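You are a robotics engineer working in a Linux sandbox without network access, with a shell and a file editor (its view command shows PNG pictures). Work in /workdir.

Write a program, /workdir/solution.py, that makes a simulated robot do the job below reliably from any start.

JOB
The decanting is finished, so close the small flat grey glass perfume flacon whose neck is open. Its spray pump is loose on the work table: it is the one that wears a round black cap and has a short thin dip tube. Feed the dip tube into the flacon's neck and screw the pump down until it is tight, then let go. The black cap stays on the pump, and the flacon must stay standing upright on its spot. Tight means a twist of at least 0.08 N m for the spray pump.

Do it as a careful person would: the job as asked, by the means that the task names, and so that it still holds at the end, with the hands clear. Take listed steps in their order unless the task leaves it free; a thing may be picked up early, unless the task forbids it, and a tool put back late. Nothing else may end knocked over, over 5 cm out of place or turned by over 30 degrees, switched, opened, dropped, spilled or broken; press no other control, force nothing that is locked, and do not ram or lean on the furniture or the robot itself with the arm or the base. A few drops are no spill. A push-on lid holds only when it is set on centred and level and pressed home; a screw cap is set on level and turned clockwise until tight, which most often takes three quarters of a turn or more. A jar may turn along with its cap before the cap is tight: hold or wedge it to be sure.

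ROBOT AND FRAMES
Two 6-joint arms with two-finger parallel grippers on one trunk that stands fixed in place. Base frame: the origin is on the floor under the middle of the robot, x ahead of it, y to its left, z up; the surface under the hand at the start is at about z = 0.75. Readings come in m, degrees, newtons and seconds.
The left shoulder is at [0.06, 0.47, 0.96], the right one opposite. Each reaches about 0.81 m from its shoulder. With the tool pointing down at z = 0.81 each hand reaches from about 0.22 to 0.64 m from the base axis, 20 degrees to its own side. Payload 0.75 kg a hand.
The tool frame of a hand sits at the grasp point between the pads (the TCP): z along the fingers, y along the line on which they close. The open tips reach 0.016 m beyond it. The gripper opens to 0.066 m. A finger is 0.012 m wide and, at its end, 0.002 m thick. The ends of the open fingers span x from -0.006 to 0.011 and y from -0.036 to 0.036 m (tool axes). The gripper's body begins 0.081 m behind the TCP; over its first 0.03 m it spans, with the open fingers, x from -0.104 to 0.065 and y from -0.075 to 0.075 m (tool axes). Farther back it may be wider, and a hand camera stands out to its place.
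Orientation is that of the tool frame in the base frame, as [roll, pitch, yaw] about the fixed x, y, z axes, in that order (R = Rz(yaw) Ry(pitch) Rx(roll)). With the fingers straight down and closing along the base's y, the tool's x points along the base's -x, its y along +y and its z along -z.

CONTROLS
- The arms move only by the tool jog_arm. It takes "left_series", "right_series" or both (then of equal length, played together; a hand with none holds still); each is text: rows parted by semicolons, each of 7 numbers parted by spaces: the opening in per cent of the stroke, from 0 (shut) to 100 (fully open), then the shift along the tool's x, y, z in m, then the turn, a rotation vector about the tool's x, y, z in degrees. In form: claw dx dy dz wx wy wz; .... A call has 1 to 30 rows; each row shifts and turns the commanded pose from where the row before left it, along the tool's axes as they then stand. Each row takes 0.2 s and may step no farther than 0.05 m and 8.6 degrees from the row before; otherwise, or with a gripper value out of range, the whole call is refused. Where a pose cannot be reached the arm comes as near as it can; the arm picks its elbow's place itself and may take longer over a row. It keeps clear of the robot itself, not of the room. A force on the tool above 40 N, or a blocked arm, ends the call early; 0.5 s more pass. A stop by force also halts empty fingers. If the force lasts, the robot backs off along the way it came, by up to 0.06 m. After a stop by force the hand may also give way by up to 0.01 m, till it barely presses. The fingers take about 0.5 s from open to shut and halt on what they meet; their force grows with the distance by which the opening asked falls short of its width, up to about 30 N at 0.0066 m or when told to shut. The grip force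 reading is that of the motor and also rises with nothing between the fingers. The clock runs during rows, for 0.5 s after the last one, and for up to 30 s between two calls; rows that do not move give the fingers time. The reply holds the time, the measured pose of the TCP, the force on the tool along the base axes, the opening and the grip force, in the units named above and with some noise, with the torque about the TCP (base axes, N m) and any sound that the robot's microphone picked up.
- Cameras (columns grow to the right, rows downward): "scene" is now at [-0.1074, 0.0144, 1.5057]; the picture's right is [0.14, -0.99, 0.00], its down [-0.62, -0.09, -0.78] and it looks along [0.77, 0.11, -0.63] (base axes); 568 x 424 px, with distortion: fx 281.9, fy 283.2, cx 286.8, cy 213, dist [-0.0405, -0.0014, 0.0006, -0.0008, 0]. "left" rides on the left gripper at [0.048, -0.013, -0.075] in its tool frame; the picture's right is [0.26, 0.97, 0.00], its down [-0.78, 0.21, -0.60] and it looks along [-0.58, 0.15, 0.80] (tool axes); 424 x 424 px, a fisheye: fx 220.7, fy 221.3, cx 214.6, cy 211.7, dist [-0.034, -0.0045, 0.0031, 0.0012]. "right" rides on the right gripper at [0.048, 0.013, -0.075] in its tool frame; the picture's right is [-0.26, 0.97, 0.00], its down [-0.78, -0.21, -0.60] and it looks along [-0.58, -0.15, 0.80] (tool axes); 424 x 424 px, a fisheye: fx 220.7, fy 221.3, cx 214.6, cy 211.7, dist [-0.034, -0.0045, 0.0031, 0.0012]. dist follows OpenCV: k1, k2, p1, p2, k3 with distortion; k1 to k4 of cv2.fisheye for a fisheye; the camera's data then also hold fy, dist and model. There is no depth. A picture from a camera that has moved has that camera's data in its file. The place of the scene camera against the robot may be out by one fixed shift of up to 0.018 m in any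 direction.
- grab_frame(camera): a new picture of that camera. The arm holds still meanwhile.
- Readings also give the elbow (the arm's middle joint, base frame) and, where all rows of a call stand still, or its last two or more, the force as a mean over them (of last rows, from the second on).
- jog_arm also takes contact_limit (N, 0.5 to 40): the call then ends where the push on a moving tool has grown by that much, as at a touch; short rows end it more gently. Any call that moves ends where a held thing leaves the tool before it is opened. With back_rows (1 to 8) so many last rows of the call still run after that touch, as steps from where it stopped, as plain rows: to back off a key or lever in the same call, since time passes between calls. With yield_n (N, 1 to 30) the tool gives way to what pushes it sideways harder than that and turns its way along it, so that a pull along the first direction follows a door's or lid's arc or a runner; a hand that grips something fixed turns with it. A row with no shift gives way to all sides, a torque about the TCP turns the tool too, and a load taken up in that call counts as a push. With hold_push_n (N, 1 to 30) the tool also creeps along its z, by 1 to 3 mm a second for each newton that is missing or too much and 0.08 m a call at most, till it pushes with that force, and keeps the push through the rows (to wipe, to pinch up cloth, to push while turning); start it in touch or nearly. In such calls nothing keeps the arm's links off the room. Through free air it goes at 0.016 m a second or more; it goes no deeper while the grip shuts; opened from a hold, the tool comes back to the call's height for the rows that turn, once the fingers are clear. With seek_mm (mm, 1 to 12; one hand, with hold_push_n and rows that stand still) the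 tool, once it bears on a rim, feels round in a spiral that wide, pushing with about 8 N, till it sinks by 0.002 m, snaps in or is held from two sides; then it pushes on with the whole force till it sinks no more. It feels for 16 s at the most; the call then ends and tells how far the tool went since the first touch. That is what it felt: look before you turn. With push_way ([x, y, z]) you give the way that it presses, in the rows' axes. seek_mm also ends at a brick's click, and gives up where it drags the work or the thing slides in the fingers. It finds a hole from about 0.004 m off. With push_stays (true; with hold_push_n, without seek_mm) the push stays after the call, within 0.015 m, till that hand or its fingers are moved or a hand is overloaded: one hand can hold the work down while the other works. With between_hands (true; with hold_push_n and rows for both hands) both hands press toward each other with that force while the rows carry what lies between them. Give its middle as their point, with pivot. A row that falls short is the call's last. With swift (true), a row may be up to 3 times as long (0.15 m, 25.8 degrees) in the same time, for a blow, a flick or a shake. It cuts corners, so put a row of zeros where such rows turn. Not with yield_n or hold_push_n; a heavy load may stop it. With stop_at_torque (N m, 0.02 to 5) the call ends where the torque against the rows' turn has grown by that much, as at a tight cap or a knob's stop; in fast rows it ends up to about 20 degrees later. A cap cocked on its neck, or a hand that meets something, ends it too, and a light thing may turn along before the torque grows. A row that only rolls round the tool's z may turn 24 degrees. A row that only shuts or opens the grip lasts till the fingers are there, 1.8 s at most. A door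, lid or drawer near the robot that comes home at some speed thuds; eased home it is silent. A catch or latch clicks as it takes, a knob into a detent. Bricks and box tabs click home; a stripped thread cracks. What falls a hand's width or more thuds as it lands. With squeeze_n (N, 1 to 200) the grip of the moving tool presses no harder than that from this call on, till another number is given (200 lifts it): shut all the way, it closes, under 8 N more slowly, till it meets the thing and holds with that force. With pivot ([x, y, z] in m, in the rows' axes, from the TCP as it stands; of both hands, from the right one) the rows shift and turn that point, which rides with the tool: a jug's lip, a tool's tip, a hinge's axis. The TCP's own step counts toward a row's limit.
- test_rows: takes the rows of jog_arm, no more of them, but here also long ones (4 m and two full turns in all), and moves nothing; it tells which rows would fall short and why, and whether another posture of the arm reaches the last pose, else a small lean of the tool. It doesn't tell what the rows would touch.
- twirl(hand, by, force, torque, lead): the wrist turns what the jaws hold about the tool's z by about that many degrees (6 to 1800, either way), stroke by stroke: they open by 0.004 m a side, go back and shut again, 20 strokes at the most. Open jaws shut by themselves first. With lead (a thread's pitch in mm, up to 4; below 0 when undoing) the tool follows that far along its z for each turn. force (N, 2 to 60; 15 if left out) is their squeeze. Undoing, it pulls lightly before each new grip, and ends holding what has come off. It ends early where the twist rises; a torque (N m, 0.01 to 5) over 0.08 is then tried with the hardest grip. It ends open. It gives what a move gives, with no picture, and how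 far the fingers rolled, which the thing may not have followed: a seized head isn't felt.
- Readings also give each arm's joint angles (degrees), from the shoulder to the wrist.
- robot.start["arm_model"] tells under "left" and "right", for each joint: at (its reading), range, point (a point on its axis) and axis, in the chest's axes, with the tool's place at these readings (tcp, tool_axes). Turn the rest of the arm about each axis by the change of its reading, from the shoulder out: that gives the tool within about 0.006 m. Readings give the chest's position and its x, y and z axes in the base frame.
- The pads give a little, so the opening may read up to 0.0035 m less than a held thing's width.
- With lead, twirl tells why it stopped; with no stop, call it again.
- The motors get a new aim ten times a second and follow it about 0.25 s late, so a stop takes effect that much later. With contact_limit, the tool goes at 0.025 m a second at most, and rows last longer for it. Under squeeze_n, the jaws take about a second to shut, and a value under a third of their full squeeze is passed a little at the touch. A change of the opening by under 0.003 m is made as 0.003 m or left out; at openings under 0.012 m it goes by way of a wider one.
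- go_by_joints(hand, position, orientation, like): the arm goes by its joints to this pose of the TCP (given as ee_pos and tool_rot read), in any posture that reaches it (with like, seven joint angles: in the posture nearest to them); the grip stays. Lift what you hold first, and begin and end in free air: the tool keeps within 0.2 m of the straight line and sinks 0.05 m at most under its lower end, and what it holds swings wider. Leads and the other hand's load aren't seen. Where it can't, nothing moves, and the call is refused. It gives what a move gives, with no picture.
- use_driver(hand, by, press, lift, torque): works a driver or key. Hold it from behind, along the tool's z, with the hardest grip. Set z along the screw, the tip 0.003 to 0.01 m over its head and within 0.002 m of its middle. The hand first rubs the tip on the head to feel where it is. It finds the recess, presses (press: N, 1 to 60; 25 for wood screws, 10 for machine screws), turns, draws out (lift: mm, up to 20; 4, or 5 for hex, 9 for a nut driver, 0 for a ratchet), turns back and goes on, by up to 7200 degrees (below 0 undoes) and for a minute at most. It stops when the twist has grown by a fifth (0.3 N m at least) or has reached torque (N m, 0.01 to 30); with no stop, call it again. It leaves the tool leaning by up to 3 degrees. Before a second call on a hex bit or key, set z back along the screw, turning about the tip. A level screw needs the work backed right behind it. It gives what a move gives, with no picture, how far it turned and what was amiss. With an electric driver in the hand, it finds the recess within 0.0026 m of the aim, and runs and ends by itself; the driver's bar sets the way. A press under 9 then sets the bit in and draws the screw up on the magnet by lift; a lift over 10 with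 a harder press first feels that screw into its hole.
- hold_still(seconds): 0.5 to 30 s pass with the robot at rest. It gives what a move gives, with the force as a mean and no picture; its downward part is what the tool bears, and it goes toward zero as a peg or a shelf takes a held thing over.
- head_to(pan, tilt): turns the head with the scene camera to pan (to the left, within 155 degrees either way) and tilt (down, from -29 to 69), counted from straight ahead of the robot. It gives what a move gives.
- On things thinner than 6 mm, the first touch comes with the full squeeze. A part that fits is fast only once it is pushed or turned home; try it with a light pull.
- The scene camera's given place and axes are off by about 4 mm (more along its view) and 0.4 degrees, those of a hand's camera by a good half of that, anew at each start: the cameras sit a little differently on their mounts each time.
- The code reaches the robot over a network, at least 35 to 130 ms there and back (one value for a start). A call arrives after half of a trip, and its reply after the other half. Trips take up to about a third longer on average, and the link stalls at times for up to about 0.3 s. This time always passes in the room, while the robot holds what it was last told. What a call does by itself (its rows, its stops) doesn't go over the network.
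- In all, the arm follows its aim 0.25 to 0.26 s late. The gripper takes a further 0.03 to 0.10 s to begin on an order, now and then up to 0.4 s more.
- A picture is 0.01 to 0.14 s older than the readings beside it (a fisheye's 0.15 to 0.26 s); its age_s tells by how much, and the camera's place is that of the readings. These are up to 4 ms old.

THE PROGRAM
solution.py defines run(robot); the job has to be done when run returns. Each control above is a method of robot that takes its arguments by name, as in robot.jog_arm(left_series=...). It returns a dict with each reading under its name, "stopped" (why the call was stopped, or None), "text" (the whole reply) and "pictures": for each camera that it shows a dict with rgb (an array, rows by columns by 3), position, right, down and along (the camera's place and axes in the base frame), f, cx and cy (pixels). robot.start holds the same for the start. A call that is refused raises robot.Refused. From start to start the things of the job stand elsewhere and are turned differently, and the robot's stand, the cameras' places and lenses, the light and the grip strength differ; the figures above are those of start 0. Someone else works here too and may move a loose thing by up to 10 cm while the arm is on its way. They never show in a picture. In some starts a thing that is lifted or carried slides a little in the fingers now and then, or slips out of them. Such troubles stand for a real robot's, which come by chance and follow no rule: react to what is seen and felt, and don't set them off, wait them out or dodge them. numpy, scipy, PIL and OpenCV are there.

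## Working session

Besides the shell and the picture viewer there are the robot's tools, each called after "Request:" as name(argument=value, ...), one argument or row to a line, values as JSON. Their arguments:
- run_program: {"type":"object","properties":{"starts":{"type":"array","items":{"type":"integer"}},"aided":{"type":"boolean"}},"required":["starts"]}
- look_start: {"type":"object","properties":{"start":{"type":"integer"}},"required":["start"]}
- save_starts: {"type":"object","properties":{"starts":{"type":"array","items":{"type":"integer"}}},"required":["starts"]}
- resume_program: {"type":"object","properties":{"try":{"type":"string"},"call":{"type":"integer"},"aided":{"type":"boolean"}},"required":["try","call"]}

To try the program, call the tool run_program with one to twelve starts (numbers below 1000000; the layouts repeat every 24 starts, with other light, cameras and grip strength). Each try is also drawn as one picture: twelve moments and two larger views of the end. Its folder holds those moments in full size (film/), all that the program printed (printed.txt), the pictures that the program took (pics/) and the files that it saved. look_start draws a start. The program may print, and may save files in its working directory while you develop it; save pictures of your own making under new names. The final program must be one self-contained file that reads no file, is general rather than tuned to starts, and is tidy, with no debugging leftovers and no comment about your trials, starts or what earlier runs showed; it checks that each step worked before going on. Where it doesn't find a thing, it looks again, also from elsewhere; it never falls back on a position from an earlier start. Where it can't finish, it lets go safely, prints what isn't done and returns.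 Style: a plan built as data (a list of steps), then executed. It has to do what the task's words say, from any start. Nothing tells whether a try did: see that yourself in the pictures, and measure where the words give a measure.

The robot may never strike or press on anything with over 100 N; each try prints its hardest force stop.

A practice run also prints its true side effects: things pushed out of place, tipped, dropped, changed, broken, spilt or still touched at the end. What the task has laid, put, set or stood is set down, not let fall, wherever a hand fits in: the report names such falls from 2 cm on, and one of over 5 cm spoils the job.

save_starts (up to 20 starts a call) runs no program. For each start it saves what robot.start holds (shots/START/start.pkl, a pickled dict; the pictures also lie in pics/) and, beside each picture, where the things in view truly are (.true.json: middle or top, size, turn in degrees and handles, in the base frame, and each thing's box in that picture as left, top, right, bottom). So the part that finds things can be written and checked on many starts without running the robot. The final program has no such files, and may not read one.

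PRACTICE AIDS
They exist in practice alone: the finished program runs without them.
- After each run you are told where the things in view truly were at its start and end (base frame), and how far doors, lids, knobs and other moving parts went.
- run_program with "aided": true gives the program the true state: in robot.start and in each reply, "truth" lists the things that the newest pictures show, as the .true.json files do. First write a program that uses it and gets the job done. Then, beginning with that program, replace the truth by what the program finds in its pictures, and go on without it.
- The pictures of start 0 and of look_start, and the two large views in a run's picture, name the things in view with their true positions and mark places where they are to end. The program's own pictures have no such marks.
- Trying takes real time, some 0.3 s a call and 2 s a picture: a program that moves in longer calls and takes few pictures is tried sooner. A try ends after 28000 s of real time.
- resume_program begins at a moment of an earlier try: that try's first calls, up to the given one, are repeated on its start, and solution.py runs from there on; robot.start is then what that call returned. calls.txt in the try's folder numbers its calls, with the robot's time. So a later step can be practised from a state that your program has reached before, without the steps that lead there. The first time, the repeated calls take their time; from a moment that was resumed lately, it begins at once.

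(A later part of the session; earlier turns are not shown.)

```bash
cd /workdir && sed -n 420,640p src/e_job.py && cat src/h_plan.py
```

```text
                if length((rim - arm.place)[:2]) > 0.007:
                    raise Setback("the tube is not in line with the neck")
            if not arm.lower(arm.place[2] - rim[2] + depth, pose=(rim + hole.likeliest(), axes)):
                return rim[2]
            hole.missed(arm.place - rim)
            arm.move(np.r_[arm.place[:2], max(rim[2], arm.place[2]) + 0.006], axes)
        raise Setback("the pump does not go down into the neck")

    def feed_tube(self):
        self.enter(TUBE_END, TUBE_END, 0.0025, 0.014, 6)

    def sink_housing(self):
        """Bring the pump down onto the thread; from then on the flacon would come along if it were lifted."""
        for _ in range(2):
            rim = self.enter(HOUSING_END, 0.033, 0.001, 0.007, 25)
            self.state = SUNK
            self.arm.lower(0.016)
            if -self.sight_mouth(0)[0][2] < HOUSING_END - 0.004:
                return self.seat_collar(rim - HOUSING_END + SEATED + 0.002)
            self.state = HELD
            self.arm.move(self.arm.place + 0.006 * UP)
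        raise Setback("the neck does not take the pump")

    def seat_collar(self, seated):
        """While the tool stays over this height, the collar may stand on the rim: feel round until it drops over it."""
        arm, hole = self.arm, Hole(0.001)
        rim, axes = arm.place, arm.axes
        for _ in range(6):
            if arm.place[2] < max(seated, rim[2] - 0.003):
                return
            hole.missed(arm.place - rim)
            arm.move(np.r_[arm.place[:2], rim[2] + 0.004], axes)
            arm.lower(0.014, pose=(rim + hole.likeliest(), axes))

    def leave_pump(self):
        arm = self.arm
        arm.relax()
        self.table.flacon = self.table.flacon._replace(place=self.mouth)
        self.state = ON_NECK
        arm.open(2 * CAP_RADIUS + 0.004)
        arm.open(0.044)
        arm.move(arm.place + 0.06 * UP - 0.02 * arm.axes[:, 2])

    # ---- screwing the pump down

    def plan_stroke(self):
        """The long, upright clockwise stroke round the cap that suits best."""
        plans = []
        for arm, lean, spin in product(self.arms, range(0, 41, 4), (0, 180)):
            firsts = leaning(np.arange(0, 360, 5), lean, spin)
            axes = arm.tilt @ firsts
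            places = screw_place(self.mouth + SEATED * UP, axes)
            costs = self.table.cost(arm, places, axes, SCREW_OPENING, 0.01, flacon=False)
            joints = arm.linkage.joints(places, axes)
            costs[np.abs(joints - np.roll(joints, 1, 0)).max(1) > 20] = np.inf
            for span in (150, 120, 90, 70):
                along = np.array([np.roll(costs, k) for k in range(span // 5 + 1)])
                worst = 4 * along.max(0) + np.abs(np.roll(joints[:, 5], span // 10)) / 500
                plans.append((worst.min() + lean / 8 + (150 - span) / 40, Stroke(arm, firsts[np.argmin(worst)], span)))
        return plans[cheapest([plan[0] for plan in plans], "turn the cap")[0]][1]

    def sight_cap(self, reach, lean=3):
        view = self.arm.view()
        if not self.capped(view, reach, self.arm.tilt, lean):
            raise Setback("the cap is not to be seen on the flacon")
        return view

    def approach_cap(self):
        """Bring the open fingers down round the cap, as they stand at the end of a stroke."""
        self.stroke = self.plan_stroke()
        arm = self.arm = self.stroke.arm
        self.park(self.other(arm))
        arm.open(FULL_OPENING)
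        axes = self.stroke.axes(1.0)
        self.travel(arm, screw_place(self.mouth + SEATED * UP, axes) - 0.07 * axes[:, 2], axes)
        for reach, back in ((0.03, 0.03), (0.008, 0.005)):
            self.sight_cap(reach)
            arm.move(screw_place(self.cap.place, axes) - back * axes[:, 2], axes, 0.002)
        self.learn_stroke()

    def learn_stroke(self):
        """Go back along the stroke with open fingers and see, at three places, how the hand must stand."""
        arm, stroke = self.arm, self.stroke
        arm.open(FULL_OPENING)
        for share in (1.0, 0.5, 0.0):
            axes = stroke.axes(share)
            arm.move(screw_place(stroke.caps.get(share, self.cap.place), axes) + 0.003 * UP, axes, 0.002, pace=1.0)
            stroke.learn(share, self.sight_cap(0.012).eye, self.cap)
        arm.open(SCREW_OPENING)

    def come_round(self):
        """Bring the open fingers to the beginning of the stroke and see where the cap is now."""
        place, axes = self.stroke.pose(0.0)
        self.arm.move(place + 0.002 * UP, axes, pace=1.0)
        self.sight_cap(0.012, lean=0.7)
        self.stroke.renew(self.cap.place)

    def grip_cap(self, share):
        """Take hold of the cap, and slide the flacon back by it if the strokes have dragged it from its spot."""
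        arm, stroke = self.arm, self.stroke
        arm.move(*stroke.pose(share), within=0.001)
        arm.relax()
        arm.shut(30)
        if not arm.holds_cap():
            raise Setback("the fingers missed the cap")
        if length(stroke.drift) > DRIFT:
            start = arm.place
            arm.move(start - stroke.drift, pace=0.3)
            stroke.shift((arm.place - start) * LEVEL)

    def release_cap(self):
        self.arm.relax()
        self.arm.open(SCREW_OPENING)
        self.arm.move(self.arm.place + 0.006 * UP)

    def twist(self, angle, push, speed=SLOW, way_back=None):
        """Grip the cap, bear down, turn it, let go and come back; gives the angle by which the flacon followed."""
        arm, yaw, span = self.arm, self.yaw, self.stroke.span
        angle = np.clip(angle, -span, span)
        share = max(-angle / span, 0)
        self.grip_cap(share)
        arm.bear_along([], push)
        arm.bear_along(self.stroke.path(share, angle, speed.step), push, speed.pace)
        if push < 0:
            arm.lower(0.03)
        self.release_cap()
        (way_back or self.come_round)()
        followed = wrap(yaw - self.yaw - angle / 2, 180) + angle / 2
        self.spun = wrap(self.spun + followed)
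        if self.link.popped:
            self.state = SLIPPING
            raise Setback("the cap has come loose on the pump")
        return followed

    def start_thread(self):
        """The first stroke also sets the pump level, so the stroke is learned anew on the way back."""
        self.twist(self.stroke.span, self.push, way_back=self.learn_stroke)
        self.state, self.turned = THREADED, 0.0

    def run_down(self):
        """Turn the pump to the end of its thread, bearing down harder if the flacon turns along."""
        for _ in range(12):
            if self.turned > THREAD:
                return
            angle = min(self.stroke.span, THREAD - self.turned + 30)
            followed = self.twist(angle, self.push)
            self.turned += angle - followed
            if followed > max(angle / 4, PROOF):
                self.push = min(self.push + 3, FIRM_PUSH)
        raise Setback("the pump does not run down its thread")

    def prove_home(self):
        """A quick twist carries the pressed-down flacon round on the table only once the pump is home."""
        if not any(self.twist(PROOF_TWIST, FIRM_PUSH - ease, QUICK) > PROOF for ease in (0, 3, 6, 9)):
            self.state = SLIPPING
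            raise Setback("the twist does not reach the flacon")
        self.state = HOME

    def tighten(self):
        """Give the pump all the twist that its cap can pass on, bearing down harder while the flacon gives way."""
        angle = min(LAST_TWIST, self.stroke.span)
        for more in (0, 2, 4):
            followed = self.twist(angle, FIRM_PUSH + more, BRISK)
            print(f"  under {FIRM_PUSH + more} N the flacon followed by {followed:.0f} of {angle} degrees")
            if followed < angle / 5:
                break
        self.state = ASKEW

    def face_as_before(self):
        """Turn the flacon back with its weight taken off the table, so that no twist reaches the thread."""
        for _ in range(4):
            if abs(self.spun) > FACING:
                self.twist(-self.spun, PULL)
        if length(self.stroke.drift) > DRIFT:
            self.grip_cap(0.0)
            self.release_cap()
        self.state = TIGHT

    def press_cap_home(self):
        """Press on the cap's top with shut fingers, which sets it level."""
        arm, (place, axes) = self.arm, self.stroke.pose(0.0)
        over = place + (CAP_HALF + 0.008) * UP + (axes @ PAD - axes @ FINGERTIP) * LEVEL
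        arm.move(over, axes, 0.002)
        arm.shut(30)
        if not arm.lower(0.016):
            raise Setback("the cap is not under the fingers")
        arm.bear_along([], FIRM_PUSH)
        arm.relax()
        arm.move(over, axes)
        arm.open(SCREW_OPENING)
        self.come_round()
        if self.link.popped:
            raise Setback("the cap does not snap home")
        self.state = ON_NECK

    def check_closed(self):
        if not self.capped(self.look_at(self.mouth, 0.16, 55), 0.03):
            raise Setback("the cap is not to be seen on the flacon")
        self.park_both()
        self.state = DONE

    # ---- after a setback

    def back_off(self):
        """Let go of a pump that stands on the neck, and raise both hands."""
        if self.state == SUNK:
            self.leave_pump()
        for arm in self.arms:
            if arm.load and not arm.holds_cap():
                arm.load, self.state = None, LOST
            if not arm.load and arm.opening < PICK_OPENING:
                arm.relax()
                arm.open(PICK_OPENING)
            arm.rise(TABLE + 0.135)
        if self.state in (AWKWARD, HANDY):
            self.state = LOST
        if self.state == HELD and self.feeds_in_grip >= 2:
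            self.state = CARRIED


# ---------------------------------------------------------------- the plan

Step = namedtuple("Step", "aim action when")

ON_TABLE, IN_HAND = {LOST, AWKWARD, HANDY}, {CARRIED, HELD}
UNFINISHED = {ON_NECK, THREADED, SLIPPING, HOME, ASKEW}
ON_FLACON = UNFINISHED | {TIGHT}

PLAN = [
    Step("raise the hands", Job.back_off, {SUNK} | ON_TABLE | IN_HAND | ON_FLACON),
    Step("look at the neck", Job.inspect_neck, {LOST} | ON_FLACON),
    Step("find the flacon", Job.find_flacon, {LOST} | IN_HAND),
    Step("find the pump", Job.find_pump, {LOST}),
    Step("take the pump to move it", Job.take_to_move, {AWKWARD}),
    Step("lay the pump within reach", Job.lay_down, {CARRIED}),
    Step("take the pump to feed it", Job.take_to_feed, {HANDY}),
    Step("hold the pump over the neck", Job.come_over_neck, {HELD}),
    Step("aim the tube at the mouth", Job.aim_tube, {HELD}),
    Step("feed the tube into the neck", Job.feed_tube, {HELD}),
    Step("sink the pump onto the neck", Job.sink_housing, {HELD}),
    Step("leave the pump on the neck", Job.leave_pump, {SUNK}),
    Step("bring the fingers round the cap", Job.approach_cap, UNFINISHED),
    Step("press the cap home on the pump", Job.press_cap_home, {SLIPPING}),
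    Step("start the pump on its thread", Job.start_thread, {ON_NECK}),
    Step("screw the pump down", Job.run_down, {THREADED}),
    Step("check that the pump is home", Job.prove_home, {THREADED}),
    Step("tighten the pump", Job.tighten, {HOME}),
    Step("turn the flacon to face as it did", Job.face_as_before, {ASKEW}),
    Step("let go", Job.back_off, {TIGHT}),
    Step("look at the closed flacon", Job.check_closed, {TIGHT}),
]
RETREAT = [
    PLAN[0],
    Step("put the pump down", Job.lay_down, IN_HAND),
    Step("take the hands away", Job.park_both, ON_TABLE | ON_FLACON),
]
ROUNDS = 14


def execute(job, steps):
    """Do those of the steps that the state of the job calls for, up to the first setback."""
    try:
        for step in steps:
            if job.state in step.when:
                print(step.aim)
                step.action(job)
    except Setback as setback:
        print("setback:", setback)


def run(robot):
    job = Job(robot)
    for _ in range(ROUNDS):
        execute(job, PLAN)
        if job.state == DONE:
            print("done: the pump is tight on the flacon")
            return
    for step in RETREAT:
        execute(job, [step])
    print(f"not done: the pump is {job.state}")
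```

```bash
cd /workdir && cat src/a_geometry.py src/b_vision.py
```

```text
"""Close the small perfume flacon: feed its spray pump into the neck and screw it tight."""
from collections import namedtuple
from functools import partial
from itertools import product

import cv2
import numpy as np
from scipy.linalg import block_diag
from scipy.spatial.transform import Rotation

UP = np.array([0.0, 0.0, 1.0])
LEVEL = np.array([1.0, 1.0, 0.0])
TABLE = 0.75

# The pump, measured along its axis from the middle of its black cap.
CAP_RADIUS, CAP_HALF, HOUSING_END, TUBE_END = 0.011, 0.014, 0.022, 0.047
# The flacon, measured from the middle of its mouth.
FLACON_HEIGHT, FLACON_HALF_WIDTH, FLACON_HALF_DEPTH = 0.052, 0.027, 0.0115
SEATED = 0.008          # height of the cap's middle over the mouth when the pump sits on the thread


class Setback(Exception):
    """A step did not work out."""


# ---------------------------------------------------------------- geometry

def unit(v):
    v = np.asarray(v, float)
    return v / np.linalg.norm(v, axis=-1, keepdims=True)


def length(v):
    return np.linalg.norm(v, axis=-1)


def turn(vector):
    """Rotation matrix of a rotation vector in degrees."""
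    return Rotation.from_rotvec(vector, degrees=True).as_matrix()


def turn_vector(matrix):
    return Rotation.from_matrix(matrix).as_rotvec(degrees=True)


def about(axis, degrees):
    """Rotation matrices about one of the base axes."""
    angle = np.radians(np.asarray(degrees, float))
    k = "xyz".index(axis)
    i, j = (k + 1) % 3, (k + 2) % 3
    matrix = np.zeros(angle.shape + (3, 3))
    matrix[..., k, k] = 1
    matrix[..., i, i] = matrix[..., j, j] = np.cos(angle)
    matrix[..., j, i], matrix[..., i, j] = np.sin(angle), -np.sin(angle)
    return matrix


def apply(matrix, vector):
    return (matrix @ np.asarray(vector, float)[..., None])[..., 0]


def heading(degrees):
    return about("z", degrees)[..., 0]


def azimuth(v):
    return np.degrees(np.arctan2(v[..., 1], v[..., 0]))


def wrap(degrees, period=360):
    return (degrees + period / 2) % period - period / 2


def frame(z, y):
    z = unit(z)
    y = unit(y - z * (y @ z))
    return np.column_stack([np.cross(y, z), y, z])


def righting(direction):
    """The least rotation that points a downward direction straight down."""
    return turn(np.degrees(np.cross(direction, -UP)))


def leaning(toward, lean, spin=0.0):
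    """Tool axes with the fingers `lean` degrees off the vertical, pointing to the azimuth `toward`.

    With no spin the hand camera is on the lower side."""
    return about("z", toward) @ about("y", 180.0 - np.asarray(lean)) @ about("z", spin)


def ring(radius, z, count=24):
    return heading(np.arange(count) * 360 / count) * radius + z * UP


def slab(a, b, chamfer, z):
    return np.array([[i * x, j * y, z] for i in (1, -1) for j in (1, -1)
                     for x, y in ((a, b - chamfer), (a - chamfer, b))])


def choices(*ranges):
    """Every combination of the given values, as one array for each range."""
    return np.array(list(product(*ranges)), float).T


# ---------------------------------------------------------------- vision

CAP_SHAPE = np.vstack([ring(CAP_RADIUS, -CAP_HALF), ring(CAP_RADIUS, CAP_HALF - 0.0005)])
PUMP_SHAPE = np.vstack([CAP_SHAPE, ring(0.001, TUBE_END, 6)])
BODY_SHAPE = np.vstack([slab(FLACON_HALF_WIDTH, FLACON_HALF_DEPTH, 0.003, 0.001 - FLACON_HEIGHT),
                        slab(FLACON_HALF_WIDTH, FLACON_HALF_DEPTH, 0.003, -0.0115),
                        slab(0.0235, 0.009, 0.0025, -0.0075)])
NECK_SHAPE = np.vstack([ring(0.0048, 0), ring(0.0048, -0.007)])
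# The corners of a wide open finger's outline, in the tool's frame.
FINGER_OUTLINE = np.array([[0.013, 0.0472, -0.008], [0.0093, 0.033, 0.016],
                           [-0.001, 0.033, 0.016], [-0.008, 0.033, -0.02]])

# How glass looks across its outline: stations in mm, from the inside outward, and what each step from one to the
# next counts if it begins greyer than the last station, grows brighter, changes its tint or changes its brightness.
Profile = namedtuple("Profile", "shape count stations weights")
BODY = Profile(BODY_SHAPE, 64, [-3.5, -1.8, -0.6, 0.6, 1.8, 3.2, 5.5],
               [[0.13, 0.17, 0.10, -0.07, -0.19, -0.21],
                [-0.06, 0.09, 0.04, 0.04, -0.01, 0.03],
                [0.02, 0.15, 0.34, 0.17, -0.06, -0.29],
                [0.03, 0.05, 0.17, 0.11, -0.13, -0.17]])
NECK = Profile(NECK_SHAPE, 32, [-2.0, -0.8, 0.8, 2.0, 3.5],
               [[0.11, 0.03, -0.04, -0.02],
                [-0.05, 0.26, 0.18, -0.13],
                [-0.06, 0.14, 0.14, -0.03],
                [-0.11, 0.14, 0.18, -0.11]])
LAYERS = {"red": (1, 0, 0), "blue": (0, 0, 1), "light": (0.33, 0.34, 0.33),
          "pale": (-1, 0, 1), "grey": (-2, 2.6, -0.6)}
MAP_STEP = 0.002
PUMP_SURE, FLACON_SURE = 0.7, 0.35      # the least scores that count anywhere on the table
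PUMP_SEEN, FLACON_SEEN = 0.55, 0.6      # and those that confirm a thing where it is expected
TUBE_SEEN, CLOSED_SEEN, FINGERS_SEEN = 0.8, 0.75, 0.22
CAP_SEEN, BODY_SEEN = 0.3, 0.15         # the least shares of the two in the closed flacon's score

Sight = namedtuple("Sight", "place axes score")
NOTHING = Sight(np.array([0.4, 0.0, TABLE]), np.eye(3), 0.0)


def ranked(sights):
    return sorted([*sights, NOTHING], key=lambda sight: -sight.score)


class View:
    """One picture, the camera that took it and, for a hand's camera, that hand's pose and opening."""

    def __init__(self, picture, hand=None, correction=0.0):
        self.picture, self.hand = picture, hand
        self.eye = np.array(picture["position"], float) + correction
        u, _, v = np.linalg.svd(np.column_stack([picture[k] for k in ("right", "down", "along")]))
        self.axes = u @ v
        self.layers = {}
        tints, light = self.layer("grey", 1.5), self.layer("light", 1.5)
        wooden = (tints < -0.2) & (tints > -0.9) & (light > 4)
        self.wood_tint = np.median(tints[wooden]) if wooden.any() else -0.4
        self.wood_light = np.median(light[wooden]) if wooden.any() else 4.8

    def pixel_at(self, point):
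        """The size of a pixel, in metres, at a point."""
        return length(point - self.eye) / self.picture["f"]

    def at_height(self, sight, z):
        """A sighting slid along its line of sight to a known height."""
        ray = sight.place - self.eye
        return sight._replace(place=self.eye + ray * (z - self.eye[2]) / ray[2])

    def project(self, points):
        x, y, z = np.moveaxis((points - self.eye) @ self.axes, -1, 0)
        p, k = self.picture, self.picture["dist"]
        if p["model"] == "fisheye":
            r = np.hypot(x, y) + 1e-12
            t = np.arctan2(r, z)
            gain = t * np.polyval([k[3], k[2], k[1], k[0], 1], t * t) / r
            u, v = x * gain, y * gain
        else:
            x, y = x / z, y / z
            r2 = x * x + y * y
            gain = np.polyval([k[4], k[1], k[0], 1], r2)
            u = x * gain + 2 * k[2] * x * y + k[3] * (r2 + 2 * x * x)
            v = y * gain + 2 * k[3] * x * y + k[2] * (r2 + 2 * y * y)
        return np.stack([u * p["f"] + p["cx"], v * p["fy"] + p["cy"]], -1)

    def shows(self, points):
        """Whether the lines of sight to these points lie in the picture and pass the hand's own fingers."""
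        pixels, size = self.project(points), np.array(self.picture["rgb"].shape[1::-1])
        shown = ((pixels > 3) & (pixels < size - 4)).all(-1)
        if self.hand:
            place, axes, opening = self.hand
            shown &= length(pixels - [self.picture["cx"], self.picture["cy"]]) < 1.02 * self.picture["f"]
            eye, rays = (self.eye - place) @ axes, (points - self.eye) @ axes
            for face in (0.012, 0.007, 0.002, -0.003, -0.008):
                hit = eye + rays * (face - eye[0]) / np.minimum(rays[..., :1], -1e-6)
                shown &= (hit[..., 2] > 0.019) | ((np.abs(hit[..., 1]) < opening / 2 - 0.001) & (hit[..., 2] > -0.055))
        return shown

    def layer(self, name, blur):
        """One mix of the logarithms of the colours."""
        if (name, blur) not in self.layers:
            logs = np.log(cv2.GaussianBlur(np.float32(self.picture["rgb"]), (0, 0), blur) + 10)
            self.layers[name, blur] = logs @ np.float32(LAYERS[name])
        return self.layers[name, blur]

    def at(self, name, blur, pixels):
        return cv2.remap(self.layer(name, blur), np.float32(pixels), None,
                         cv2.INTER_LINEAR, borderMode=cv2.BORDER_REPLICATE)

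    def greyness(self, blur, pixels):
        """About 0 on the table's wood, 1 on what is black, grey or white, and -1 on what is red."""
        return np.clip(1.25 * (1 - self.at("grey", blur, pixels) / self.wood_tint), -1, 1)

    def wood(self, pixels):
        return np.clip(4 * (0.85 - np.abs(self.greyness(1.0, pixels))), 0, 1)

    def glass(self, pixels, wood=0.0, full=1.0):
        """From 0 on wood of the given greyness to 1 on what is greyer by `full` without being dark."""
        bright = np.clip(4 * (self.at("light", 1.0, pixels) - self.wood_light + 0.75), 0, 1)
        return np.clip((self.greyness(1.0, pixels) - wood) / full, 0, 1) * bright

    def across(self, points, normals, places, axes):
        """Pixels of a model's points for many poses, their normals in the picture, and weights for their mean."""
        pixels = self.project(places[:, None] + points @ axes.transpose(0, 2, 1))
        steps = self.project(places[0] + (points + 1e-4 * normals) @ axes[0].T) - pixels[0]
        shown = self.shows(places[0] + (points + 0.001 * normals) @ axes[0].T)
        return pixels, unit(steps), shown / max(shown.sum(), 0.7 * len(shown))


def outline(shape, eye, count):
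    """Points and outward normals on the silhouette of a convex shape."""
    centre = shape.mean(0)
    seen = (shape - eye) @ frame(centre - eye, np.array([0.31, 0.52, 0.79]))
    flat = seen[:, :2] / seen[:, 2:]
    first = cv2.convexHull(np.float32(flat), returnPoints=False).ravel()
    second = np.roll(first, -1)
    run = np.r_[0, np.cumsum(length(flat[second] - flat[first]))]
    where = np.interp((np.arange(count) + 0.5) / count * run[-1], run, np.arange(len(run)))
    a, b = shape[first[where.astype(int)]], shape[second[where.astype(int)]]
    points = a + (b - a) * (where % 1)[:, None]
    normals = unit(np.cross(b - a, points - eye))
    return points, normals * np.sign(((points - centre) * normals).sum(1, keepdims=True))


def scaled(points, factors):
    """Copies of an outline, shrunk or grown about its middle."""
    return points.mean(0) + np.multiply.outer(factors, points - points.mean(0))


def cap_score(view, places, axes, width):
    """How much darker the picture is on the cap's wall than beside it; the glossy top may have any shade."""
    def steps(points, normals):
        pixels, normals, weights = view.across(points, normals, places, axes)
        outer, inner = pixels + normals * width, pixels - normals * width
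        red, blue = (view.at(name, 0.6 * width, outer) - view.at(name, 0.6 * width, inner) for name in ("red", "blue"))
        return red, np.maximum(np.abs(red), np.abs(red - blue)), weights

    eye = (view.eye - places[0]) @ axes[0]
    points, normals = outline(CAP_SHAPE, eye, 64)
    darker, other, weights = steps(points, normals)
    on_top = (points[:, 2] < 1e-6 - CAP_HALF) & (eye[2] < -CAP_HALF)
    marks = np.where(on_top, 0.75 * np.tanh(other / 0.5), np.tanh(darker / 0.5))
    if on_top.any():
        near = points[on_top] * [-1, -1, 1]
        facing = near[:, :2] @ eye[:2] > CAP_RADIUS ** 2
        marks[:, on_top] += 0.6 * facing * np.tanh(steps(near, normals[on_top])[0] / 0.5)
    return marks @ weights


def finger_score(view, places, axes, width):
    """How much darker the picture is on the wide open fingers than beside them."""
    side = np.array([1, -1])[:, None, None]
    corners = FINGER_OUTLINE * side ** np.array([0, 1, 0])
    edge, along = np.divmod(np.r_[0.3:0.92:10j, 1.2:1.8:10j, 2.05:2.6:10j], 1)
    runs = np.diff(corners, axis=1)[:, edge.astype(int)]
    points = corners[:, edge.astype(int)] + along[:, None] * runs
    normals = unit(np.cross(points - (view.eye - places[0]) @ axes[0], side * runs))
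    pixels, normals, _ = view.across(np.vstack(points), np.vstack(normals), places, axes)
    outer, inner = (view.at("red", 0.6 * width, pixels + normals * step) for step in (width, -width))
    return np.tanh((outer - inner) / 0.8).mean(1)


def tube_ridge(view, places, axes, width, stations):
    """How much whiter the picture is on the pump's axis than beside it, at these stations."""
    eye = (view.eye - places[0]) @ axes[0]
    pixels, normals, _ = view.across(np.outer(stations, UP), unit(np.cross(UP, eye)), places, axes)
    aside = normals * (width + 0.0012 / view.pixel_at(places[0]))
    ridge = 0
    for name in ("blue", "pale"):
        on, left, right = (view.at(name, 0.6 * width, pixels + s) for s in (0, aside, -aside))
        ridge = ridge + on - np.maximum(left, right)
    return ridge


def pump_score(view, places, axes, width, shown=TUBE_END):
    """A black cap with a white tube, of which so much, counted from the cap's middle, is in the open."""
    score = cap_score(view, places, axes, width)
    stations = np.linspace(HOUSING_END - 0.002, TUBE_END - 0.002, 14)
    if shown > stations[1]:
        ridge = tube_ridge(view, places, axes, width, stations[stations < shown])
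        score = score + 0.6 * np.tanh(ridge / 0.3).mean(1)
    if shown >= TUBE_END:
        ends = tube_ridge(view, places, axes, width, TUBE_END + width * view.pixel_at(places[0]) * np.array([-1, 1, 2]))
        score = score + 0.15 * np.tanh((ends[:, 0] - np.maximum(ends[:, 1:].max(1), 0)) / 0.6)
    return score


def glass_score(view, places, axes, width):
    """How well the flacon's silhouette parts grey glass from brown wood of a like brightness."""
    eye = (view.eye - places[0]) @ axes[0]
    pixels, normals, weights = view.across(*outline(BODY_SHAPE, eye, 96), places, axes)
    blur = 0.6 * width
    outer, inner = pixels + normals * width, pixels - normals * width
    grey = view.greyness(blur, inner) - np.maximum(view.greyness(blur, outer), -0.15)
    step = np.abs(view.at("light", blur, inner) - view.at("light", blur, outer))
    return (np.tanh(grey / 0.5) * np.clip(2 - step / 0.5, 0, 1)) @ weights


def profile_score(profile, view, places, axes, width):
    """How well a close picture follows the profile of a glass part's outline."""
    eye, scale = (view.eye - places[0]) @ axes[0], max(1.0, width / 1.5)
    pixels, normals, weights = view.across(*outline(profile.shape, eye, profile.count), places, axes)
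    stations = np.array(profile.stations) * 0.001 * scale / view.pixel_at(places[0] + profile.shape.mean(0))
    pixels = np.float32(pixels)[:, :, None] + np.float32(normals[:, None] * stations[:, None])
    grey, light = (view.at(name, blur * scale, pixels.reshape(len(places), -1, 2)).reshape(pixels.shape[:3])
                   for name, blur in (("grey", 1.0), ("light", 0.7)))
    tint = grey / np.float32(view.wood_tint)
    outer = np.minimum(tint[..., -1:], 1.12)
    greyer = np.tanh((outer - tint[..., :-1]) / (0.45 * np.maximum(outer, 0.35))) * np.clip(outer / 0.2, 0, 1)
    brighter = np.tanh(np.diff(light) / 0.12)
    marks = np.concatenate([greyer, brighter, np.tanh(np.abs(np.diff(tint)) / 0.2), np.abs(brighter)], -1)
    return marks @ np.float32(profile.weights).ravel() @ weights


def body_score(view, places, axes, width):
    return profile_score(BODY, view, places, axes, width)


def open_score(view, places, axes, width):
    """The flacon with its bare neck."""
    return body_score(view, places, axes, width) + profile_score(NECK, view, places, axes, width)


def capped_score(view, places, axes, width):
    """A cap that stands on the neck of a flacon."""
    return cap_score(view, places + SEATED * axes[..., 2], axes * [1, -1, -1], width)


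def closed_score(view, places, axes, width):
    return capped_score(view, places, axes, width) + body_score(view, places, axes, width)


def mark(score, view, place, axes, width=1.5):
    return float(score(view, place[None], axes[None], width)[0])


def fit(score, view, guess, moves, doubt, widths, count):
    """Refine a pose by cross-entropy search, judging edges over so many pixels in each round.

    Each row of `moves` is a shift and a turn that span the search at first; `doubt` tells for
    each of them how many times as far the guess may plausibly be off."""
    random = np.random.default_rng(0)
    mean, cover = np.zeros(6), np.eye(6)
    for width in widths:
        tries = mean + random.standard_normal((count, 6)) @ np.linalg.cholesky(cover + 1e-9 * np.eye(6)).T
        tries[0] = mean
        shifts, turns = np.hsplit(tries @ moves, 2)
        marks = score(view, guess.place + shifts, turn(turns) @ guess.axes, width)
        marks = marks - 0.004 * ((tries / doubt) ** 2).sum(1)
        best = tries[np.argsort(-marks)[:count // 10]] - mean
        mean, cover = mean + best.mean(0), 0.3 * cover + 0.7 * best.T @ best / len(best)
    place, axes = guess.place + mean @ moves[:, :3], turn(mean @ moves[:, 3:]) @ guess.axes
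    return Sight(place, axes, mark(score, view, place, axes, widths[-1]))


def refine(score, view, guess, shift, lean, spin=0.0, depth=0.0, pitch=0.0):
    """Fit a thing that is known to about `shift` metres across the line of sight and `depth` along it.

    In degrees, it may `lean` sideways, `pitch` toward the camera and `spin` about the vertical."""
    across, upward, along = frame(guess.place - view.eye, UP).T
    moves = block_diag([shift * across, shift * upward, depth * along],
                       [lean * np.cross(across, UP), pitch * across, spin * UP])
    first = max(1.5, 0.8 * shift / view.pixel_at(guess.place))
    widths = np.round(2 * np.geomspace(first, 1.5, 4)) / 2
    return fit(score, view, guess, moves, 1, [*np.repeat(widths, 3), 1.5, 1.5], 240)


def track(score, view, before, play):
    """A thing within `play` metres of where it was before, unless it has plainly shifted."""
    same = refine(score, view, before, play, 1000 * play, 1000 * play)
    shifted = refine(score, view, before, 0.003, 3, 3)
    return shifted if shifted.score > same.score + 0.1 else same


def offsets(reach, step=0.0028):
    """A grid of offsets within a circle, the nearest first."""
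    grid = choices(*[np.arange(-(reach // step), reach // step + 1) * step] * 2).T
    return grid[np.argsort(length(grid))][:np.sum(length(grid) <= reach)]


def scan(score, view, places, axes, tolerance=0.0025):
    """The best of these places for a thing that is turned this way, judged roughly."""
    width = max(1.0, round(2 * tolerance / view.pixel_at(places[0])) / 2)
    marks = score(view, places, np.broadcast_to(axes, (len(places), 3, 3)), width)
    return Sight(places[np.argmax(marks)], axes, marks.max())


def seek(score, view, guess, reach, turns):
    """Fit a thing that may be `reach` off across the line of sight, and turned by any of these rotation vectors."""
    places = guess.place + offsets(reach) @ frame(guess.place - view.eye, UP).T[:2]
    starts = [scan(score, view, places, axes) for axes in turn(turns) @ guess.axes]
    return ranked(refine(score, view, start, 0.003, 2, spin=3, depth=0.004, pitch=2)
                  for start in [guess, *ranked(starts)[:min(3, len(starts))]])[0]


def seek_open(view, guess):
    """The flacon with its bare neck; an arm's readings may put it some centimetres from the guess."""
    basis = frame(guess.place - view.eye, UP).T
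    tiles = choices((-0.045, -0.015, 0.015, 0.045), (-0.03, 0, 0.03), (-0.025, 0, 0.025)).T @ basis
    starts = [scan(body_score, view, guess.place + tile + offsets(0.021) @ basis[:2], axes)
              for tile in tiles for axes in about("z", (-10, 0, 10)) @ guess.axes]
    sights = [refine(body_score, view, start, 0.003, 3, spin=4, depth=0.005, pitch=2)
              for start in standing(view, starts)[:8]]
    return standing(view, [refine(open_score, view, sight, 0.002, 1.5, spin=2, depth=0.003, pitch=1)
                           for sight in standing(view, sights)[:3]])[0]


def standing(view, sights):
    """Sightings of the flacon, the best first, each marked down unless it is evenly bright with wood round its foot."""
    def weigh(sight):
        points, normals = outline(BODY_SHAPE, (view.eye - sight.place) @ sight.axes, 64)
        foot = (points + 0.006 * normals)[None, points[:, 2] < -0.7 * FLACON_HEIGHT]
        inside = sight.place + scaled(points, (0.2, 0.4, 0.6, 0.8)) @ sight.axes.T
        wood = share(view, view.wood, sight.place + foot @ sight.axes.T)
        mottled = np.ma.array(view.at("light", 1.0, view.project(inside)), mask=~view.shows(inside)).std() or 1.0
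        return sight._replace(score=sight.score * min(1, wood / 0.65) * np.interp(mottled, (0.24, 0.36), (1, 0)))

    return ranked(map(weigh, sights))


def seek_closed(view, guess, reach, tilt=np.eye(3), lean=3):
    """The flacon with the cap on its neck, within reach of a guess and turned any way; None if it is not there."""
    def upright(sight):
        return sight._replace(axes=tilt @ about("z", azimuth(sight.axes[:, 0])))

    flacon = seek(closed_score, view, upright(guess), reach, np.outer(range(-90, 90, 10), UP))
    flacon = refine(closed_score, view, upright(flacon), 0.0015, lean, spin=3, depth=0.005, pitch=lean)
    cap, body = (mark(score, view, flacon.place, flacon.axes) for score in (capped_score, body_score))
    return flacon if cap > CAP_SEEN and body > BODY_SEEN and cap + body > CLOSED_SEEN else None


def mounting_error(view):
    """How far a hand's camera sits from its stated place, in the tool's frame, by where it sees the open fingers."""
    place, axes, opening = view.hand
    across = offsets(0.008, 0.001) @ view.axes.T[:2]
    starts = [scan(finger_score, view, place + across + depth * view.axes[:, 2], axes, 0.001)
              for depth in np.linspace(-0.012, 0.012, 13)]
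    seen = ranked(fit(finger_score, view, start, np.diag([0.001] * 3 + [0] * 3), 4, [2] * 3 + [1.5] * 3 + [1] * 3, 200)
                  for start in ranked(starts)[:4])[0]
    return (place - seen.place) @ axes * (seen.score > FINGERS_SEEN and opening > 0.065)


def table_map(centre, half, z):
    x, y = (np.arange(c - h, c + h, MAP_STEP) for c, h in zip(centre, np.broadcast_to(half, 2)))
    return np.stack([*np.meshgrid(x, y, indexing="ij"), np.full((len(x), len(y)), z)], -1)


def disc(radius):
    return cv2.getStructuringElement(cv2.MORPH_ELLIPSE, (2 * int(radius / MAP_STEP) + 1,) * 2)


def share(view, measure, points):
    """The mean of a measure over those of the points that the picture shows."""
    shown = view.shows(points)
    return float((measure(view.project(points)) * shown).sum() / max(shown.sum(), 0.6 * shown.size))


def blobs(view, grid, values, size):
    """Places of a map where a patch stands out from the bare wood round it, the plainest first."""
    shown = view.shows(grid)
    values = np.where(shown, values, np.median(values[shown]) if shown.any() else 0)
    values = cv2.GaussianBlur(np.float32(values), (0, 0), 0.003 / MAP_STEP)
    stands = cv2.morphologyEx(values, cv2.MORPH_TOPHAT, disc(size))
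    stands = cv2.GaussianBlur(stands, (0, 0), 0.3 * size / MAP_STEP)
    peaks = (stands == cv2.dilate(stands, disc(0.6 * size))) & (stands > 0.05)
    marks = [height * share(view, view.wood, spot + ring(1.5 * size, 0, 48)[None]) ** 2
             for spot, height in zip(grid[peaks], stands[peaks])]
    return grid[peaks][np.argsort(marks)[::-1][:5]]


def search(score, shape, view, spots, poses):
    """Fits of a thing that rests on bare wood at one of the spots, turned like one of the poses."""
    found, sag = [], 0.006 if view.hand else 0.001
    for spot in spots:
        pixel = view.pixel_at(spot)
        widths = [max(1.0, round(2 * w / pixel) / 2) for w in (0.0025, 0.0016, 0.001)]
        starts = ranked(scan(score, view, spot + offsets(0.015) @ np.eye(3)[:2], axes) for axes in poses)
        sight = ranked(fit(score, view, start, np.diag([0.002, 0.002, sag, 0, 0, 5]), [4, 4, 1, 1, 1, 4],
                           np.repeat(widths, 3), 120) for start in starts[:3])[0]
        points, normals = outline(shape, (view.eye - sight.place) @ sight.axes, 48)
        around = sight.place + (points + max(0.006, 3.5 * pixel) * normals)[None] @ sight.axes.T
        found.append(sight._replace(score=sight.score * min(1, 1.3 * share(view, view.wood, around)) ** 2))
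    return found


def search_pump(view, centre, half):
    """Sightings of the lying pump within a window on the table, the best first."""
    grid = table_map(centre, half, TABLE + CAP_RADIUS)
    spots = blobs(view, grid, -view.at("red", 0.6, view.project(grid)), 0.02)
    poses = [frame(heading(a), UP) for a in np.arange(0, 360, 7.5)]
    found = search(pump_score, PUMP_SHAPE, view, spots, poses)
    return ranked(view.at_height(sight, TABLE + CAP_RADIUS) for sight in found)


def search_flacon(view, centre, half):
    """Sightings of the standing flacon within a window on the table, the best first."""
    grid = table_map(centre, np.add(half, 0.03), TABLE + FLACON_HEIGHT / 2)
    spots = blobs(view, grid, view.glass(view.project(grid)), 0.035) + UP * FLACON_HEIGHT / 2
    poses = about("z", range(0, 180, 12))
    found = []
    for sight in search(glass_score, BODY_SHAPE, view, spots, poses):
        points, _ = outline(BODY_SHAPE, (view.eye - sight.place) @ sight.axes, 48)
        rings = sight.place + scaled(points, (1.3, 0.3, 0.6, 0.8)) @ sight.axes.T
        wood = max(0, np.percentile(view.greyness(1.0, view.project(rings[:1])), 35))
        glassy = share(view, partial(view.glass, wood=wood, full=0.35), rings[1:])
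        whole = min(1, 1.3 * view.shows(rings).mean())
        found.append(sight._replace(score=sight.score * min(1, 1.1 * glassy) ** 3 * whole ** 2))
    return ranked(view.at_height(sight, TABLE + FLACON_HEIGHT) for sight in found)


def search_any_flacon(view, centre, half):
    """The same where the cap may stand on its neck and hide much of it."""
    sights = search_flacon(view, centre, half)
    closed = view.hand and sights[0].score > 0.1 and seek_closed(view, sights[0], 0.01)
    return [closed] if closed else sights
```

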